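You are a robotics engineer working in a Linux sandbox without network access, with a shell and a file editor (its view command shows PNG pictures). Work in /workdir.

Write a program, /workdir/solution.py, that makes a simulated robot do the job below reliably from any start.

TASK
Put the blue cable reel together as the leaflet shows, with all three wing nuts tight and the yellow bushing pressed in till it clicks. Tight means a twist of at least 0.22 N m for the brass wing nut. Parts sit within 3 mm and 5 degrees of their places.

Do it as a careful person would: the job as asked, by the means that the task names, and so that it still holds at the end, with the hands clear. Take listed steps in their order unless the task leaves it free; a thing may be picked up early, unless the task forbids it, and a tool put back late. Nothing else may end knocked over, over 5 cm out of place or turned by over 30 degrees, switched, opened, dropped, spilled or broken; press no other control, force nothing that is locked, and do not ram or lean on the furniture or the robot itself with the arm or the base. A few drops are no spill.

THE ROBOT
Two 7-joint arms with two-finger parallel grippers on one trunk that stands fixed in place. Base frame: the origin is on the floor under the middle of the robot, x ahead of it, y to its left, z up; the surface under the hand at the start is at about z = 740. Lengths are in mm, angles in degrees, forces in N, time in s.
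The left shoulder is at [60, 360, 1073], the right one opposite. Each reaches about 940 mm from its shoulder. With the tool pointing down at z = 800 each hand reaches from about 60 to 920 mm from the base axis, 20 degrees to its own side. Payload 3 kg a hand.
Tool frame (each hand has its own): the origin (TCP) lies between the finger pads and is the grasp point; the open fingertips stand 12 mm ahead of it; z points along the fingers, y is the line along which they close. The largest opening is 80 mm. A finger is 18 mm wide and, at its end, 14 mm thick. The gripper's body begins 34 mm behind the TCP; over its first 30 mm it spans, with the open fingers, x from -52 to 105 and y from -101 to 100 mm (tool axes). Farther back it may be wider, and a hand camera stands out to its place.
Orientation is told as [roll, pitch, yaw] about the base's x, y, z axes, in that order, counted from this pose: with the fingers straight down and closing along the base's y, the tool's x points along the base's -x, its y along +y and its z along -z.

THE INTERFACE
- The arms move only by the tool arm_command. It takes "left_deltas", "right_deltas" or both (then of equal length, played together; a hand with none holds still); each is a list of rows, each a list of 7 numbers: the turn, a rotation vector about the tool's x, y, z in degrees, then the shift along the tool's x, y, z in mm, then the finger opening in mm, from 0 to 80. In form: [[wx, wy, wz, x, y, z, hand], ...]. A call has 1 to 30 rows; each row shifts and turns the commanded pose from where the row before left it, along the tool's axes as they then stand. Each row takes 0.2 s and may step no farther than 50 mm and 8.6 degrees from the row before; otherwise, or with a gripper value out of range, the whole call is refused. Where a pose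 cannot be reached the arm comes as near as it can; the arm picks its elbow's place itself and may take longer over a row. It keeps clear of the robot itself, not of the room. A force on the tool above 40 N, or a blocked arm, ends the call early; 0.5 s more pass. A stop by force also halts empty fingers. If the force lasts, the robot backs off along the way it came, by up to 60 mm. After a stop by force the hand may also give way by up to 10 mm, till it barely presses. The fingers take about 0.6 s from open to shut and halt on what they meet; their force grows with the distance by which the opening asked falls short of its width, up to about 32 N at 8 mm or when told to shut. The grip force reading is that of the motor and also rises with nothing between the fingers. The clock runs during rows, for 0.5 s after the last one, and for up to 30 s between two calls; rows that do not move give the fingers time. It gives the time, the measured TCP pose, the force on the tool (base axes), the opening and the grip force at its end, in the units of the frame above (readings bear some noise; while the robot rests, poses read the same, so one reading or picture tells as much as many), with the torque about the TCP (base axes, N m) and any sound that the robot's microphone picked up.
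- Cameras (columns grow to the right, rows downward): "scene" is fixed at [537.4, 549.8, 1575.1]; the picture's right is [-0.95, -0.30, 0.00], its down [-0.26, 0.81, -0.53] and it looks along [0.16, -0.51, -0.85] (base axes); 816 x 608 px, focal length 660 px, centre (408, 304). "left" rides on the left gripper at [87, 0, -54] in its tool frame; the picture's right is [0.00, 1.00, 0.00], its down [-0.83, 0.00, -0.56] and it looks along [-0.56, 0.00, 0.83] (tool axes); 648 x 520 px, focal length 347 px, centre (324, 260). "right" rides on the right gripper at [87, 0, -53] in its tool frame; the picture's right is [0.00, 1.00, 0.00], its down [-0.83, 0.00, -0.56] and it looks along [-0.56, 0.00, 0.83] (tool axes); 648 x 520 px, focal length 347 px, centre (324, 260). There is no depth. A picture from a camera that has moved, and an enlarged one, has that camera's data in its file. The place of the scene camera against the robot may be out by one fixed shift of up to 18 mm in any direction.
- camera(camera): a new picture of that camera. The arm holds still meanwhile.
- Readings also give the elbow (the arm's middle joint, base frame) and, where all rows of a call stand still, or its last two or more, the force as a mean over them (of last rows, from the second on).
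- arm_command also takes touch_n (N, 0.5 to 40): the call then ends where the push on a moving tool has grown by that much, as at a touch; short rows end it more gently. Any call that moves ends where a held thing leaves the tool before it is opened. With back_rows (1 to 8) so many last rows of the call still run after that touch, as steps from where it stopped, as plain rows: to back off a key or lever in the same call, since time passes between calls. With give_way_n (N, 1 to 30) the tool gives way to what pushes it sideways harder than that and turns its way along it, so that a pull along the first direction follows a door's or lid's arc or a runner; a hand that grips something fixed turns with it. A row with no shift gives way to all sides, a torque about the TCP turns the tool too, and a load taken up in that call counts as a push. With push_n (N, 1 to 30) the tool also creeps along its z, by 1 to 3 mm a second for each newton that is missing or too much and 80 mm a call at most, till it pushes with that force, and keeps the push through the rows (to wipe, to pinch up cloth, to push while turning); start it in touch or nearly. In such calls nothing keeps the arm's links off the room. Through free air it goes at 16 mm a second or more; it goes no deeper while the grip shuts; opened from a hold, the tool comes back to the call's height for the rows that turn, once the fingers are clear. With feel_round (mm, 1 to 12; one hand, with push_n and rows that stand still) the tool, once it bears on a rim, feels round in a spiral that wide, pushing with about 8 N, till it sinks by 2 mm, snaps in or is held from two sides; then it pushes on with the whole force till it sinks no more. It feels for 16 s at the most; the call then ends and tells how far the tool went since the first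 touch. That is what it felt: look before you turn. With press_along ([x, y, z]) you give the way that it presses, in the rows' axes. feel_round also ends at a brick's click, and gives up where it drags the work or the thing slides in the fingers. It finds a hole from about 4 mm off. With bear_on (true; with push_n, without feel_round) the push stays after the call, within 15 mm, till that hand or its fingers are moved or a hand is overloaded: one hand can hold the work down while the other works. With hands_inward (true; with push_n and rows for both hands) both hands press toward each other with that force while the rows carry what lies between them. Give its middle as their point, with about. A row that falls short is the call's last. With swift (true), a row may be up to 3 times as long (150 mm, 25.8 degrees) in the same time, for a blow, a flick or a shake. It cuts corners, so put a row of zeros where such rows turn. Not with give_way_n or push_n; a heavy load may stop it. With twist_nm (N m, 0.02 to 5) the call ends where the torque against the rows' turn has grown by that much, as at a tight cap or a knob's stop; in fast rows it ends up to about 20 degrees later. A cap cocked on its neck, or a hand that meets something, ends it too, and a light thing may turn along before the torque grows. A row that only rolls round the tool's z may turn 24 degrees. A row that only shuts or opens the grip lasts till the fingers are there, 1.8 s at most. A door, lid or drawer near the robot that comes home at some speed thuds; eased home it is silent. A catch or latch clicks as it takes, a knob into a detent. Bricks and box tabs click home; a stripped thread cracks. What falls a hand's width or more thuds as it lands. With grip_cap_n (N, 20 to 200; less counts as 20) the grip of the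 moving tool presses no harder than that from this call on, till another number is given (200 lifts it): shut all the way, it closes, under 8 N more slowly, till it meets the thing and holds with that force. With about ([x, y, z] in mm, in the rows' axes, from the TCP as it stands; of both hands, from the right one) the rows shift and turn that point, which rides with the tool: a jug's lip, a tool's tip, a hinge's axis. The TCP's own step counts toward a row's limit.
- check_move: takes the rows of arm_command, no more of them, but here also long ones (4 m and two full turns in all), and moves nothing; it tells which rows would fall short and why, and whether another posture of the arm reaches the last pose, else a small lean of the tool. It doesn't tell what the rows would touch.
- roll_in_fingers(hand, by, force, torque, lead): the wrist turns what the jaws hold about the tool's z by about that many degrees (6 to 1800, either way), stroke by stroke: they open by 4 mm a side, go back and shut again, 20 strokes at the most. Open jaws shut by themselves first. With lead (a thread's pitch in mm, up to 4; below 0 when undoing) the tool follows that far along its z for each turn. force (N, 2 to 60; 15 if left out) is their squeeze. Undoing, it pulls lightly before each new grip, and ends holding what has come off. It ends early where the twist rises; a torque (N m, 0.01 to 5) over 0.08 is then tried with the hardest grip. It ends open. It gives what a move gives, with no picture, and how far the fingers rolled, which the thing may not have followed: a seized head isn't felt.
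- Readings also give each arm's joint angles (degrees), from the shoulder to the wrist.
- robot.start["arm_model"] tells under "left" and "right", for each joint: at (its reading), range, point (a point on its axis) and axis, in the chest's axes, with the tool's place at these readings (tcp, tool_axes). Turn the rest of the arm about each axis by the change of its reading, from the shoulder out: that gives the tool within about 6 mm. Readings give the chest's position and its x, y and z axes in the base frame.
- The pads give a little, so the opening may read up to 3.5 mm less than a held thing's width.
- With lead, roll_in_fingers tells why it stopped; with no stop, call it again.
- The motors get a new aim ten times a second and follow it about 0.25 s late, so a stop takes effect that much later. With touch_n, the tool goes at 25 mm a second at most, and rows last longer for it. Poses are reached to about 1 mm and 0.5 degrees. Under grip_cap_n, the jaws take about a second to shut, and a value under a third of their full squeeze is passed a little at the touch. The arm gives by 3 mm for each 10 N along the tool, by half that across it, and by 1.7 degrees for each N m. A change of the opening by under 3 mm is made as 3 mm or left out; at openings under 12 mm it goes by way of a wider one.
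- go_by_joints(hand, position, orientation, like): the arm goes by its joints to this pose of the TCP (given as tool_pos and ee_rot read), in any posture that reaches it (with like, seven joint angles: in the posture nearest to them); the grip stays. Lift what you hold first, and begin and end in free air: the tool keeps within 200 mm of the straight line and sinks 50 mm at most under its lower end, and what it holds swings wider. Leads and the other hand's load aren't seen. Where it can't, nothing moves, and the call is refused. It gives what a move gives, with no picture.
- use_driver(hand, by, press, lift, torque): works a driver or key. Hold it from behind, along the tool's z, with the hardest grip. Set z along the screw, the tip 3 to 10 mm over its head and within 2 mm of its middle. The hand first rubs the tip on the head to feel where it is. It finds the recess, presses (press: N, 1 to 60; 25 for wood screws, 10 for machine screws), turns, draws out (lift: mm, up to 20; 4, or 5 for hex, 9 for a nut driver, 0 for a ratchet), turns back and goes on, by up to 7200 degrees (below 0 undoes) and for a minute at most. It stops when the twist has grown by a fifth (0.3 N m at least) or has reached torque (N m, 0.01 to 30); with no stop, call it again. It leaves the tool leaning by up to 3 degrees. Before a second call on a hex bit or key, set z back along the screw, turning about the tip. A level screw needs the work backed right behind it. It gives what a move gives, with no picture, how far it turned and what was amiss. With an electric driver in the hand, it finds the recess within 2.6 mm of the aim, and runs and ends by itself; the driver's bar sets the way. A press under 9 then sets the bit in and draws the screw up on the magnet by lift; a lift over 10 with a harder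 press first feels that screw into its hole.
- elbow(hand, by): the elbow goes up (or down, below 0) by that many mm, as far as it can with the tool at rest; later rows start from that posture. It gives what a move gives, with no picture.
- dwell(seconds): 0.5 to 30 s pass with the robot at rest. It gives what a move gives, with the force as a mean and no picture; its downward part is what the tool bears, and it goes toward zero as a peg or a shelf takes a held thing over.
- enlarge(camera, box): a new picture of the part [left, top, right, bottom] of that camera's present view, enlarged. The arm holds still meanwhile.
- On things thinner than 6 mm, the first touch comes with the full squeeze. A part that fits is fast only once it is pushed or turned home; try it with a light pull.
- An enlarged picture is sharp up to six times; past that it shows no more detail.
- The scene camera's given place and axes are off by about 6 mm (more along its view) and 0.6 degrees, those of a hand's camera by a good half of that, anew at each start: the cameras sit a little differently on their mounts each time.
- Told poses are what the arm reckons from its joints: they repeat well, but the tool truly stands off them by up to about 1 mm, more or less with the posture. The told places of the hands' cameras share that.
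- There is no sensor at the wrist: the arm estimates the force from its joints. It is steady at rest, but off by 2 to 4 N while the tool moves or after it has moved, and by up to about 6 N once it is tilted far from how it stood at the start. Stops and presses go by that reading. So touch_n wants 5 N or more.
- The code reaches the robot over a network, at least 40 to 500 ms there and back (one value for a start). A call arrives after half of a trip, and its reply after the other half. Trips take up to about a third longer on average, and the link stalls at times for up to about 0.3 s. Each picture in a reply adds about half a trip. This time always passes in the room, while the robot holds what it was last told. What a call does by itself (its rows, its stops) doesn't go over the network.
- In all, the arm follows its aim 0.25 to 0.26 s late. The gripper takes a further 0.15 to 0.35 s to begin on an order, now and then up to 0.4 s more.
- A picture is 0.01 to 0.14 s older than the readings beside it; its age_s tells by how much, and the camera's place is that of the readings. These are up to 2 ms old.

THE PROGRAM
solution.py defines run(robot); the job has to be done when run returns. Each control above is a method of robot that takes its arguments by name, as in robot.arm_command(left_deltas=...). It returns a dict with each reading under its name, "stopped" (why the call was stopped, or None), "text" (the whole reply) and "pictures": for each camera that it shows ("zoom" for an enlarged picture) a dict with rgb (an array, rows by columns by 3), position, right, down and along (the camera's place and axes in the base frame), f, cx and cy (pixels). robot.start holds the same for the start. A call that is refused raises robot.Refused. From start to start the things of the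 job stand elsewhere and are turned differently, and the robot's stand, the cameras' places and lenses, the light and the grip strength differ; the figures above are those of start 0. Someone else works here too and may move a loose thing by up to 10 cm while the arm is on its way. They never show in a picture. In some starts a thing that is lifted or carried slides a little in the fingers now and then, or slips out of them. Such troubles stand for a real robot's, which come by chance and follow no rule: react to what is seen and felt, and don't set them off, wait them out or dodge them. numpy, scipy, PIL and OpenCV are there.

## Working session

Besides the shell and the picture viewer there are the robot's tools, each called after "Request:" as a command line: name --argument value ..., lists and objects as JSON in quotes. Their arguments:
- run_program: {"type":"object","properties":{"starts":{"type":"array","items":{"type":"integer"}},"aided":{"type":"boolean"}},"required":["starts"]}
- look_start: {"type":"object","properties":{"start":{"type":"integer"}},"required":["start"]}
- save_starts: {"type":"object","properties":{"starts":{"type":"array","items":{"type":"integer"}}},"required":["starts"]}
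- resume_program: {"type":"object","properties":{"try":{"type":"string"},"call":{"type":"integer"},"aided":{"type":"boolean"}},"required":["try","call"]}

Start 0 reads:
t: 0.0
left_tool_pos: [602.4, 280.1, 992.4]
left_ee_rot: [0.1, 0.1, -0.1]
left_force: [0.0, 0.0, 0.0]
left_ft_torque: [0.0, 0.0, 0.0]
left_grip_width: 80.1
left_grasp_force: 0.1
left_joint angles: [4.3, 5.4, 4.1, 124.1, -0.6, 50.7, 8.7]
left_elbow: [171.0, 346.1, 1380.2]
right_tool_pos: [623.5, -187.2, 1018.3]
right_ee_rot: [0.0, -0.1, 0.0]
right_force: [0.0, 0.0, 0.0]
right_ft_torque: [0.0, 0.0, 0.0]
right_grip_width: 80.1
right_grasp_force: 0.1
right_joint angles: [11.5, 10.0, 5.8, 113.8, -1.3, 56.1, 17.9]
right_elbow: [191.9, -325.0, 1370.0]
chest position: [0.0, -0.0, 1072.9]
chest axes: [[1.0, 0.0, 0.0], [0.0, 1.0, 0.0], [0.0, 0.0, 1.0]]
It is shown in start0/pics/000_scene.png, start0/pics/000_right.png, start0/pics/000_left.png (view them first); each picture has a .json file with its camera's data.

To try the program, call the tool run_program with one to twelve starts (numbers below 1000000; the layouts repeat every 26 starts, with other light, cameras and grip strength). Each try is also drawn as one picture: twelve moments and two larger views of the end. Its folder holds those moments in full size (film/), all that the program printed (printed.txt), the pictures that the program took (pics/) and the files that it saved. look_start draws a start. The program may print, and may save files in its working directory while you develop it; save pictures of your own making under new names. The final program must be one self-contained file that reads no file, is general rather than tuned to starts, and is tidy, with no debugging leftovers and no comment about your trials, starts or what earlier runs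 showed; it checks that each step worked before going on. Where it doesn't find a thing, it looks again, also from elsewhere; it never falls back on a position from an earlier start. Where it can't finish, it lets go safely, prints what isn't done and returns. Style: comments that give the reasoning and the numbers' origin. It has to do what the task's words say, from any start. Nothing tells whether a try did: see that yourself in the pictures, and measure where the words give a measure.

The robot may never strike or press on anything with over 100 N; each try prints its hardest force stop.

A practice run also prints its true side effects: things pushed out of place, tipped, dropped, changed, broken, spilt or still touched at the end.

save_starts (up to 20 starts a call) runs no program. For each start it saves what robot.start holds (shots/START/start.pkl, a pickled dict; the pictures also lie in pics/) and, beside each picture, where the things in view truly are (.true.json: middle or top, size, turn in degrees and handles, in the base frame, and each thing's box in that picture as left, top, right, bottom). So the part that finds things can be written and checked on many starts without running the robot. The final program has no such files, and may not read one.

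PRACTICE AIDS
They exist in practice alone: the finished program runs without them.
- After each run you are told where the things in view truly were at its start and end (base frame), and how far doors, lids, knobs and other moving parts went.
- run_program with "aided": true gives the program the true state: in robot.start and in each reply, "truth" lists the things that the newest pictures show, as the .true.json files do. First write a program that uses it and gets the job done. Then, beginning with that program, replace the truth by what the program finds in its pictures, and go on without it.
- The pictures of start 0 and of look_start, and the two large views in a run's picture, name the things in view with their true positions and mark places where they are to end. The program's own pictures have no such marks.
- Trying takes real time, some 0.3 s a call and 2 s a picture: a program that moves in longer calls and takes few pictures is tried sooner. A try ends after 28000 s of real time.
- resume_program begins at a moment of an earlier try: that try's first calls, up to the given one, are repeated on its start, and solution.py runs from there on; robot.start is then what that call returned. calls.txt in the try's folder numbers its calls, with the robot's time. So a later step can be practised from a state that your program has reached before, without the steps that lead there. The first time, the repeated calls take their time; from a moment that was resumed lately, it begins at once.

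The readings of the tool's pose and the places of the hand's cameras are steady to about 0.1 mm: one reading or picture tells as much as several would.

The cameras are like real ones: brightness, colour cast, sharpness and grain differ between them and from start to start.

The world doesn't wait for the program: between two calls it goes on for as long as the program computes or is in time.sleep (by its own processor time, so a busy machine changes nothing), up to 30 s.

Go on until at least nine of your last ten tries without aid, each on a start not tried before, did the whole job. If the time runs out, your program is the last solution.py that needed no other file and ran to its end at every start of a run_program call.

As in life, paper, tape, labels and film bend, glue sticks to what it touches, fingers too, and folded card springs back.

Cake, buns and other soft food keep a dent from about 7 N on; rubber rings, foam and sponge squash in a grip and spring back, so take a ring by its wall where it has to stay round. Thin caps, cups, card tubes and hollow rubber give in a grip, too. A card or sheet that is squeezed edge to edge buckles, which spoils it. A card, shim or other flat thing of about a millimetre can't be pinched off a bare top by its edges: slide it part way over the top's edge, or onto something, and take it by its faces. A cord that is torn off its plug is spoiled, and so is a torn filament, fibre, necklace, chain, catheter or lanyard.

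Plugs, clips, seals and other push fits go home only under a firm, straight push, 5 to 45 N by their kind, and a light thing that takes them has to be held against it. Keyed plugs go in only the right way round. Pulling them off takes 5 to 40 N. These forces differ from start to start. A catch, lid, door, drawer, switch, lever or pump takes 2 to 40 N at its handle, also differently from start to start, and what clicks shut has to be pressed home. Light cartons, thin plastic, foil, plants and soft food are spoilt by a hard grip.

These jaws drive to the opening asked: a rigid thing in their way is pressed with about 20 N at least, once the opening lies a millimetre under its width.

```bash
cd /workdir; ls -laR . | head -50; cat start0/pics/*.json; nproc; free -g; python3 -c "import cv2, numpy, scipy; print(cv2.__version__, numpy.__version__, scipy.__version__)"
```

```text
.:
total 16
drwxr-xr-x  4 agent agent 4096 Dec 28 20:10 .
drwxr-xr-x 22 root  root  4096 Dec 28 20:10 ..
drwxr-xr-x  2 agent agent 4096 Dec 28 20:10 pics
drwxr-xr-x  3 agent agent 4096 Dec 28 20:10 start0

./pics:
total 8
drwxr-xr-x 2 agent agent 4096 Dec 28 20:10 .
drwxr-xr-x 4 agent agent 4096 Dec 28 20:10 ..

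./start0:
total 12
drwxr-xr-x 3 agent agent 4096 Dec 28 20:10 .
drwxr-xr-x 4 agent agent 4096 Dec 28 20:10 ..
drwxr-xr-x 2 agent agent 4096 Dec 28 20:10 pics

./start0/pics:
total 1428
drwxr-xr-x 2 agent agent   4096 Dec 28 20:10 .
drwxr-xr-x 3 agent agent   4096 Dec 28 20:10 ..
-rw-r--r-- 1 agent agent    191 Jan  1  1970 000_left.json
-rw-r--r-- 1 agent agent 358856 Jan  1  1970 000_left.png
-rw-r--r-- 1 agent agent    193 Jan  1  1970 000_right.json
-rw-r--r-- 1 agent agent 350032 Jan  1  1970 000_right.png
-rw-r--r-- 1 agent agent    196 Jan  1  1970 000_scene.json
-rw-r--r-- 1 agent agent 726343 Jan  1  1970 000_scene.png
{"position": [516.3, 280.1, 1045.2], "right": [0.0017, 1.0, 0.0024], "down": [0.828, -0.0028, 0.5606], "along": [0.5606, 0.0011, -0.828], "f": 346.6, "cx": 324.0, "cy": 260.0, "age_s": 0.134}{"position": [535.4, -187.3, 1071.3], "right": [-0.0007, 1.0, 0.0008], "down": [0.8262, 0.0002, 0.5634], "along": [0.5634, 0.001, -0.8262], "f": 346.6, "cx": 324.0, "cy": 260.0, "age_s": 0.107}{"position": [537.4, 549.8, 1575.1], "right": [-0.9537, -0.3009, 0.0], "down": [-0.255, 0.8081, -0.5309], "along": [0.1598, -0.5063, -0.8474], "f": 660.3, "cx": 408.0, "cy": 304.0, "age_s": 0.114}2
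               total        used        free      shared  buff/cache   available
Mem:               3           0           3           0           0           3
Swap:              0           0           0
4.12.0 2.3.5 1.16.1
```

View /workdir/start0/pics/000_scene.png

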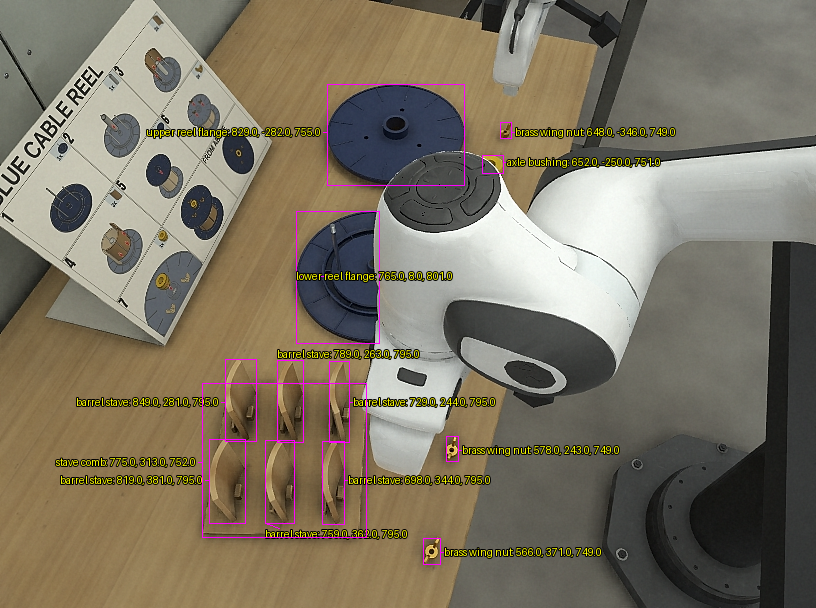

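View /workdir/start0/pics/000_right.png

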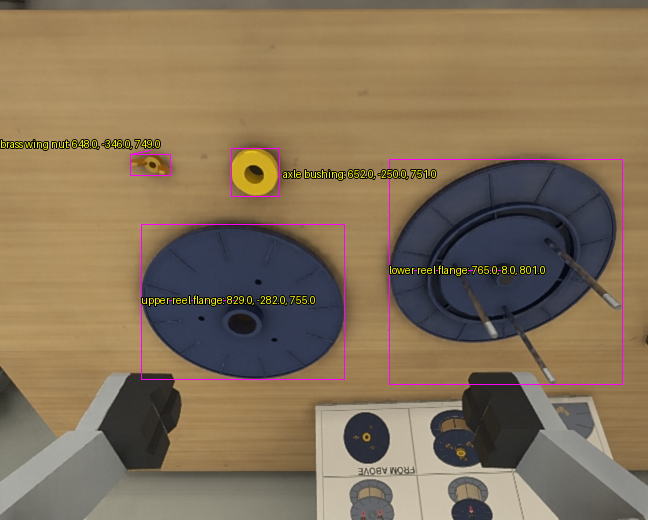

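View /workdir/start0/pics/000_left.png

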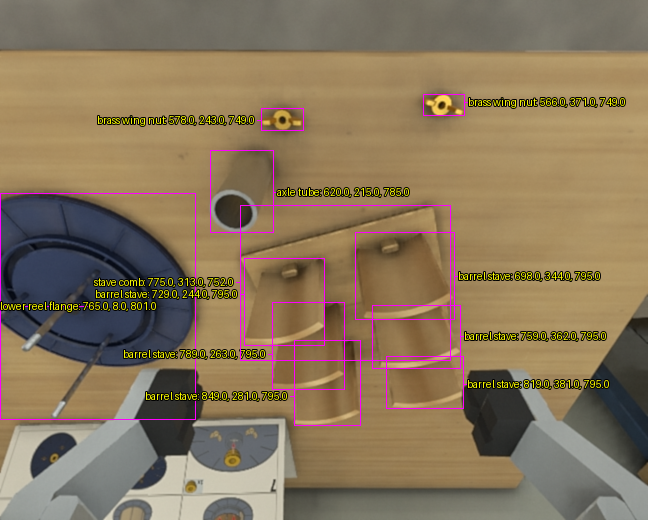

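Request:
save_starts --starts '[0,1,2,3,4,5,6,7,8,9,10,11,12]'

```text
shots/0: start.pkl, pics/000_scene.true.json, pics/000_right.true.json, pics/000_left.true.json
shots/1: start.pkl, pics/000_scene.true.json, pics/000_right.true.json, pics/000_left.true.json
shots/2: start.pkl, pics/000_scene.true.json, pics/000_right.true.json, pics/000_left.true.json
shots/3: start.pkl, pics/000_scene.true.json, pics/000_right.true.json, pics/000_left.true.json
shots/4: start.pkl, pics/000_scene.true.json, pics/000_right.true.json, pics/000_left.true.json
shots/5: start.pkl, pics/000_scene.true.json, pics/000_right.true.json, pics/000_left.true.json
shots/6: start.pkl, pics/000_scene.true.json, pics/000_right.true.json, pics/000_left.true.json
shots/7: start.pkl, pics/000_scene.true.json, pics/000_right.true.json, pics/000_left.true.json
shots/8: start.pkl, pics/000_scene.true.json, pics/000_right.true.json, pics/000_left.true.json
shots/9: start.pkl, pics/000_scene.true.json, pics/000_right.true.json, pics/000_left.true.json
shots/10: start.pkl, pics/000_scene.true.json, pics/000_right.true.json, pics/000_left.true.json
shots/11: start.pkl, pics/000_scene.true.json, pics/000_right.true.json, pics/000_left.true.json
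shots/12: start.pkl, pics/000_scene.true.json, pics/000_right.true.json, pics/000_left.true.json
```

```bash
cd /workdir; cat > solution.py <<'EOF'
import numpy as np
def run(robot):
    print({k:(v if k not in('pictures',) else list(v)) for k,v in robot.start.items()})
    print(dir(robot))
    r=robot.enlarge(camera='scene',box=[0,0,280,350])
    print(r['text'])
    r=robot.enlarge(camera='scene',box=[20,140,160,260])
    r=robot.enlarge(camera='scene',box=[80,20,220,170])
    r=robot.enlarge(camera='scene',box=[80,200,220,345])
    r=robot.enlarge(camera='scene',box=[130,80,270,250])
EOF
```

```text
(no output)
```

Request:
run_program --starts '[0]' --aided true

```text
start 0: the program ran to its end; ended at 2 s after 5 calls; force stops 0; side effects: none; picture: runs/002_start0/film.png
truly, at the start (base frame, mm): lower reel flange middle [765.0, 8.0, 801.0], turned -101.0 degrees; barrel stave middle [698.0, 344.0, 795.0], turned -73.0 degrees; barrel stave middle [759.0, 362.0, 795.0], turned -73.0 degrees; barrel stave middle [819.0, 381.0, 795.0], turned -73.0 degrees; barrel stave middle [729.0, 244.0, 795.0], turned -73.0 degrees; barrel stave middle [789.0, 263.0, 795.0], turned -73.0 degrees; barrel stave middle [849.0, 281.0, 795.0], turned -73.0 degrees; axle tube middle [620.0, 215.0, 785.0], turned -95.0 degrees; upper reel flange middle [829.0, -282.0, 755.0], turned -84.0 degrees; axle bushing middle [652.0, -250.0, 751.0], turned -75.0 degrees; brass wing nut middle [578.0, 243.0, 749.0], turned -91.0 degrees; brass wing nut middle [566.0, 371.0, 749.0], turned -105.0 degrees; brass wing nut middle [648.0, -346.0, 749.0], turned -108.0 degrees; stave comb middle [775.0, 313.0, 752.0], turned -73.0 degrees
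truly, at the end (base frame, mm): lower reel flange middle [765.0, 8.0, 801.0], turned -101.0 degrees; barrel stave middle [698.0, 344.0, 795.0], turned -73.0 degrees; barrel stave middle [759.0, 362.0, 795.0], turned -73.0 degrees; barrel stave middle [819.0, 381.0, 795.0], turned -73.0 degrees; barrel stave middle [729.0, 244.0, 795.0], turned -73.0 degrees; barrel stave middle [789.0, 263.0, 795.0], turned -73.0 degrees; barrel stave middle [849.0, 281.0, 795.0], turned -73.0 degrees; axle tube middle [620.0, 215.0, 785.0], turned -95.0 degrees; upper reel flange middle [829.0, -282.0, 755.0], turned -84.0 degrees; axle bushing middle [652.0, -250.0, 751.0], turned -75.0 degrees; brass wing nut middle [578.0, 243.0, 749.0], turned -91.0 degrees; brass wing nut middle [566.0, 371.0, 749.0], turned -105.0 degrees; brass wing nut middle [648.0, -346.0, 749.0], turned -108.0 degrees; stave comb middle [775.0, 313.0, 752.0], turned -73.0 degrees
0, 15.0, 19.0], 'yaw': -91.0, 'tilt': 0, 'foot_top_z': [740.0, 759.0]}, {'name': 'brass wing nut', 'centre': [566.0, 371.0, 749.0], 'size': [34.0, 15.0, 19.0], 'yaw': -105.0, 'tilt': 0, 'foot_top_z': [740.0, 759.0]}, {'name': 'brass wing nut', 'centre': [648.0, -346.0, 749.0], 'size': [34.0, 15.0, 19.0], 'yaw': -108.0, 'tilt': 0, 'foot_top_z': [740.0, 759.0]}, {'name': 'stave comb', 'centre': [775.0, 313.0, 752.0], 'size': [200.0, 190.0, 24.0], 'yaw': -73.0, 'tilt': 0, 'foot_top_z': [740.0, 764.0]}], 'pictures': ['scene', 'right', 'left'], 'arm_model': {'left': {'at': [4.33, 5.4, 4.12, 124.08, -0.58, 50.66, 8.71], 'range': [[-164.0, 164.0], [-99.0, 99.0], [-164.0, 164.0], [6.0, 174.0], [-164.0, 164.0], [-33.0, 179.0], [-209.0, 119.0]], 'point': [[60.0, 360.0, 0.0], [60.0, 360.0, 0.0], [89.6, 357.8, 314.6], [170.9, 345.6, 306.9],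 [515.8, 293.2, 126.5], [515.8, 293.2, 126.5], [602.5, 279.9, 19.3]], 'axis': [[0.0, 0.0, -1.0], [0.0756, 0.9971, 0.0], [-0.0938, 0.0071, -0.9956], [0.1468, 0.9892, -0.0068], [-0.763, 0.1176, 0.6356], [0.1531, 0.9882, 0.0011], [0.002, -0.0014, 1.0]], 'slides': [False, False, False, False, False, False, False], 'tcp': [602.3, 280.1, -80.7], 'tool_axes': [[-1.0, 0.0018, 0.002], [0.0018, 1.0, 0.0014], [-0.002, 0.0014, -1.0]]}, 'right': {'at': [11.52, 10.04, 5.8, 113.78, -1.26, 56.15, 17.9], 'range': [[-164.0, 164.0], [-99.0, 99.0], [-164.0, 164.0], [6.0, 174.0], [-164.0, 164.0], [-33.0, 179.0], [-209.0, 119.0]], 'point': [[60.0, -360.0, 0.0], [60.0, -360.0, 0.0], [114.0, -349.0, 311.2], [191.5, -324.7, 296.9], [539.5, -214.1, 152.0], [539.5, -214.1, 152.0], [623.4, -187.1, 45.2]], 'axis': [[0.0, 0.0, 1.0], [-0.1997, 0.9799, 0.0], [0.1708, 0.0348, 0.9847], [-0.2961, 0.955, 0.0176], [0.7911, 0.2555, -0.5557], [-0.3078, 0.9515, -0.0006], [0.0017, -0.0001, -1.0]], 'slides': [False, False, False, False, False, False, False], 'tcp': [623.5, -187.1, -54.8], 'tool_axes': [[-1.0, -0.0005, -0.0017], [-0.0005, 1.0, -0.0001], [0.0017, -0.0001, -1.0]]}}}
['Refused', '__class__', '__delattr__', '__dict__', '__dir__', '__doc__', '__eq__', '__firstlineno__', '__format__', '__ge__', '__getattr__', '__getattribute__', '__getstate__', '__gt__', '__hash__', '__init__', '__init_subclass__', '__le__', '__lt__', '__module__', '__ne__', '__new__', '__reduce__', '__reduce_ex__', '__repr__', '__setattr__', '__sizeof__', '__static_attributes__', '__str__', '__subclasshook__', '__weakref__', '_answer', '_n', 'start']
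1.74 times; it has an f, cx and cy of its own
```

```bash
cd /workdir; ls -R runs; cat runs/002_start0/printed.txt | head -c 5000; cat runs/002_start0/calls.txt; cat shots/0/pics/000_scene.true.json
```

```text
runs:
002_start0

runs/002_start0:
calls.txt
film
film.png
pics
printed.txt
solution.py

runs/002_start0/film:
00_0s.png
01_0s.png
02_0s.png
03_0s.png
04_0s.png
05_0s.png
06_2s.png
07_2s.png
08_2s.png
09_2s.png
10_2s.png
11_2s.png

runs/002_start0/pics:
000_left.json
000_left.png
000_right.json
000_right.png
000_scene.json
000_scene.png
001_zoom.json
001_zoom.png
002_zoom.json
002_zoom.png
003_zoom.json
003_zoom.png
004_zoom.json
004_zoom.png
005_zoom.json
005_zoom.png
{'stopped': None, 'text': 't: 0.0\nleft_tool_pos: [602.4, 280.1, 992.4]\nleft_ee_rot: [0.1, 0.1, -0.1]\nleft_force: [0.0, 0.0, 0.0]\nleft_ft_torque: [0.0, 0.0, 0.0]\nleft_grip_width: 80.1\nleft_grasp_force: 0.1\nleft_joint angles: [4.3, 5.4, 4.1, 124.1, -0.6, 50.7, 8.7]\nleft_elbow: [171.0, 346.1, 1380.2]\nright_tool_pos: [623.5, -187.2, 1018.3]\nright_ee_rot: [0.0, -0.1, 0.0]\nright_force: [0.0, 0.0, 0.0]\nright_ft_torque: [0.0, 0.0, 0.0]\nright_grip_width: 80.1\nright_grasp_force: 0.1\nright_joint angles: [11.5, 10.0, 5.8, 113.8, -1.3, 56.1, 17.9]\nright_elbow: [191.9, -325.0, 1370.0]\nchest position: [0.0, -0.0, 1072.9]\nchest axes: [[1.0, 0.0, 0.0], [0.0, 1.0, 0.0], [0.0, 0.0, 1.0]]', 't': 0.0, 'left_tool_pos': [602.4, 280.1, 992.4], 'left_ee_rot': [0.1, 0.1, -0.1], 'left_force': [0.0, 0.0, 0.0], 'left_ft_torque': [0.0, 0.0, 0.0], 'left_grip_width': 80.1, 'left_grasp_force': 0.1, 'left_joint angles': [4.3, 5.4, 4.1, 124.1, -0.6, 50.7, 8.7], 'left_elbow': [171.0, 346.1, 1380.2], 'right_tool_pos': [623.5, -187.2, 1018.3], 'right_ee_rot': [0.0, -0.1, 0.0], 'right_force': [0.0, 0.0, 0.0], 'right_ft_torque':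 [0.0, 0.0, 0.0], 'right_grip_width': 80.1, 'right_grasp_force': 0.1, 'right_joint angles': [11.5, 10.0, 5.8, 113.8, -1.3, 56.1, 17.9], 'right_elbow': [191.9, -325.0, 1370.0], 'chest position': [0.0, -0.0, 1072.9], 'chest axes': [[1.0, 0.0, 0.0], [0.0, 1.0, 0.0], [0.0, 0.0, 1.0]], 'truth': [{'name': 'lower reel flange', 'centre': [765.0, 8.0, 801.0], 'size': [240.0, 240.0, 122.0], 'yaw': -101.0, 'tilt': 0, 'foot_top_z': [740.0, 862.0]}, {'name': 'barrel stave', 'centre': [698.0, 344.0, 795.0], 'size': [71.0, 15.0, 95.0], 'yaw': -73.0, 'tilt': 0, 'foot_top_z': [748.0, 843.0]}, {'name': 'barrel stave', 'centre': [759.0, 362.0, 795.0], 'size': [71.0, 15.0, 95.0], 'yaw': -73.0, 'tilt': 0, 'foot_top_z': [748.0, 843.0]}, {'name': 'barrel stave', 'centre': [819.0, 381.0, 795.0], 'size': [71.0, 15.0, 95.0], 'yaw': -73.0, 'tilt': 0, 'foot_top_z': [748.0, 843.0]}, {'name': 'barrel stave', 'centre': [729.0, 244.0, 795.0], 'size': [71.0, 15.0, 95.0], 'yaw': -73.0, 'tilt': 0, 'foot_top_z': [748.0, 843.0]}, {'name': 'barrel stave', 'centre': [789.0, 263.0, 795.0], 'size': [71.0, 15.0, 95.0], 'yaw': -73.0, 'tilt': 0, 'foot_top_z': [748.0, 843.0]}, {'name': 'barrel stave', 'centre': [849.0, 281.0, 795.0], 'size': [71.0, 15.0, 95.0], 'yaw': -73.0, 'tilt': 0, 'foot_top_z': [748.0, 843.0]}, {'name': 'axle tube', 'centre': [620.0, 215.0, 785.0], 'size': [32.0, 32.0, 91.0], 'yaw': -95.0, 'tilt': 0, 'foot_top_z': [740.0, 831.0]}, {'name': 'upper reel flange', 'centre': [829.0, -282.0, 755.0], 'size': [240.0, 240.0, 31.0], 'yaw': -84.0, 'tilt': 0, 'foot_top_z': [740.0, 771.0]}, {'name': 'axle bushing', 'centre': [652.0, -250.0, 751.0], 'size': [42.0, 42.0, 22.0], 'yaw': -75.0, 'tilt': 0, 'foot_top_z': [740.0, 762.0]}, {'name': 'brass wing nut', 'centre': [578.0, 243.0, 749.0], 'size': [34.0, 15.0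, 19.0], 'yaw': -91.0, 'tilt': 0, 'foot_top_z': [740.0, 759.0]}, {'name': 'brass wing nut', 'centre': [566.0, 371.0, 749.0], 'size': [34.0, 15.0, 19.0], 'yaw': -105.0, 'tilt': 0, 'foot_top_z': [740.0, 759.0]}, {'name': 'brass wing nut', 'centre': [648.0, -346.0, 749.0], 'size': [34.0, 15.0, 19.0], 'yaw': -108.0, 'tilt': 0, 'foot_top_z': [740.0, 759.0]}, {'name': 'stave comb', 'centre': [775.0, 313.0, 752.0], 'size': [200.0, 190.0, 24.0], 'yaw': -73.0, 'tilt': 0, 'foot_top_z': [740.0, 764.0]}], 'pictures': ['scene', 'right', 'left'], 'arm_model': {'left': {'at': [4.33, 5.4, 4.12, 124.08, -0.58, 50.66, 8.71], 'range': [[-164.0, 164.0], [-99.0, 99.0], [-164.0, 164.0], [6.0, 174.0], [-164.0, 164.0], [-33.0, 179.0], [-209.0, 119.0]], 'point': [[60.0, 360.0, 0.0], [60.0, 360.0, 0.0], [89.6, 357.8, 314.6], [170.9, 345.6, 306.9], [515.8, 293.2, 126.5], [515.8, 293.2, 126.5], [602.5, 279.9, 19.3]], 'axis': [[0.0, 0.0, -1.0], [0.0756, 0.9971, 0.0], [-0.0938, 0.0071, -0.9956], [0.1468, 0.9892, -0.0068], [-0.763, 0.1176, 0.6356], [0.1531, 0.9882, 0.0011], [0.002, -0.0014, 1.0]], 'slides': [False, False, False, False, False, False, False], 'tcp': [602.3, 280.1, -80.7], 'tool_axes': [[-1.0, 0.0018, 0.002], [0.0018, 1.0, 0.0014], [-0.002, 0.0014, -1.0]]}, 'right': {'at': [11.52, 10.04, 5.8, 113.78, -1.26, 56.15, 17.9], 'range': [[-164.0, 164.0], [-99.0, 99.0], [-164.0, 164.0], [6.0, 174.0], [-164.0, 164.0], [-33.0, 179.0], [-209.0, 119.0]], 'point': [[60.0, -360.0, 0.0], [60.0, -360.0, 0.0], [114.0, -349.0, 311.2], [191.5, -324.7, 296.9], [539.5, -214.1, 152.0], [539.5, -214.1, 152.0], [623.4, -187.1, 45.2]], 'axis': [[0.0, 0.0, 1.0], [-0.1997, 0.9799, 0.0], [0.1708, 0.0348, 0.9847], [-0.2961, 0.955, 0.0176], [0.7911, 0.2555, -0.5557], [-0.3078, 0.9515, -0.0006], [0.0017, -0.0001, -1.0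]], 'slides': [False, False, False, False, False, False, False], 'tcp': [623.5, -187.1, -54.8], 'tool_axes': [[-1.0, -0.0005, -0.0017], [-0.0005, 1.0, -0.0001], [0.0017, -0.0001, -1.0]]}}}
['Refused', '__class__', '__delattr__', '__dict__', '__dir__', '__doc__', '__eq__'1 0.1 s enlarge
2 0.5 s enlarge
3 0.9 s enlarge
4 1.2 s enlarge
5 1.6 s enlarge
{"time_s": 0.0, "things": [{"name": "lower reel flange", "centre": [765.0, 8.0, 801.0], "size": [240.0, 240.0, 122.0], "yaw": -101.0, "tilt": 0, "foot_top_z": [740.0, 862.0], "box": [296, 211, 379, 343]}, {"name": "barrel stave", "centre": [698.0, 344.0, 795.0], "size": [71.0, 15.0, 95.0], "yaw": -73.0, "tilt": 0, "foot_top_z": [748.0, 843.0], "box": [322, 441, 344, 524]}, {"name": "barrel stave", "centre": [759.0, 362.0, 795.0], "size": [71.0, 15.0, 95.0], "yaw": -73.0, "tilt": 0, "foot_top_z": [748.0, 843.0], "box": [265, 440, 294, 523]}, {"name": "barrel stave", "centre": [819.0, 381.0, 795.0], "size": [71.0, 15.0, 95.0], "yaw": -73.0, "tilt": 0, "foot_top_z": [748.0, 843.0], "box": [209, 439, 245, 523]}, {"name": "barrel stave", "centre": [729.0, 244.0, 795.0], "size": [71.0, 15.0, 95.0], "yaw": -73.0, "tilt": 0, "foot_top_z": [748.0, 843.0], "box": [329, 361, 349, 442]}, {"name": "barrel stave", "centre": [789.0, 263.0, 795.0], "size": [71.0, 15.0, 95.0], "yaw": -73.0, "tilt": 0, "foot_top_z": [748.0, 843.0], "box": [277, 360, 303, 442]}, {"name": "barrel stave", "centre": [849.0, 281.0, 795.0], "size": [71.0, 15.0, 95.0], "yaw": -73.0, "tilt": 0, "foot_top_z": [748.0, 843.0], "box": [225, 359, 256, 441]}, {"name": "axle tube", "centre": [620.0, 215.0, 785.0], "size": [32.0, 32.0, 91.0], "yaw": -95.0, "tilt": 0, "foot_top_z": [740.0, 831.0]}, {"name": "upper reel flange", "centre": [829.0, -282.0, 755.0], "size": [240.0,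 240.0, 31.0], "yaw": -84.0, "tilt": 0, "foot_top_z": [740.0, 771.0], "box": [327, 84, 464, 185]}, {"name": "axle bushing", "centre": [652.0, -250.0, 751.0], "size": [42.0, 42.0, 22.0], "yaw": -75.0, "tilt": 0, "foot_top_z": [740.0, 762.0], "box": [482, 155, 503, 173]}, {"name": "brass wing nut", "centre": [578.0, 243.0, 749.0], "size": [34.0, 15.0, 19.0], "yaw": -91.0, "tilt": 0, "foot_top_z": [740.0, 759.0], "box": [446, 436, 458, 461]}, {"name": "brass wing nut", "centre": [566.0, 371.0, 749.0], "size": [34.0, 15.0, 19.0], "yaw": -105.0, "tilt": 0, "foot_top_z": [740.0, 759.0], "box": [423, 538, 440, 564]}, {"name": "brass wing nut", "centre": [648.0, -346.0, 749.0], "size": [34.0, 15.0, 19.0], "yaw": -108.0, "tilt": 0, "foot_top_z": [740.0, 759.0], "box": [500, 122, 511, 138]}, {"name": "stave comb", "centre": [775.0, 313.0, 752.0], "size": [200.0, 190.0, 24.0], "yaw": -73.0, "tilt": 0, "foot_top_z": [740.0, 764.0], "box": [202, 383, 366, 537]}]}
```

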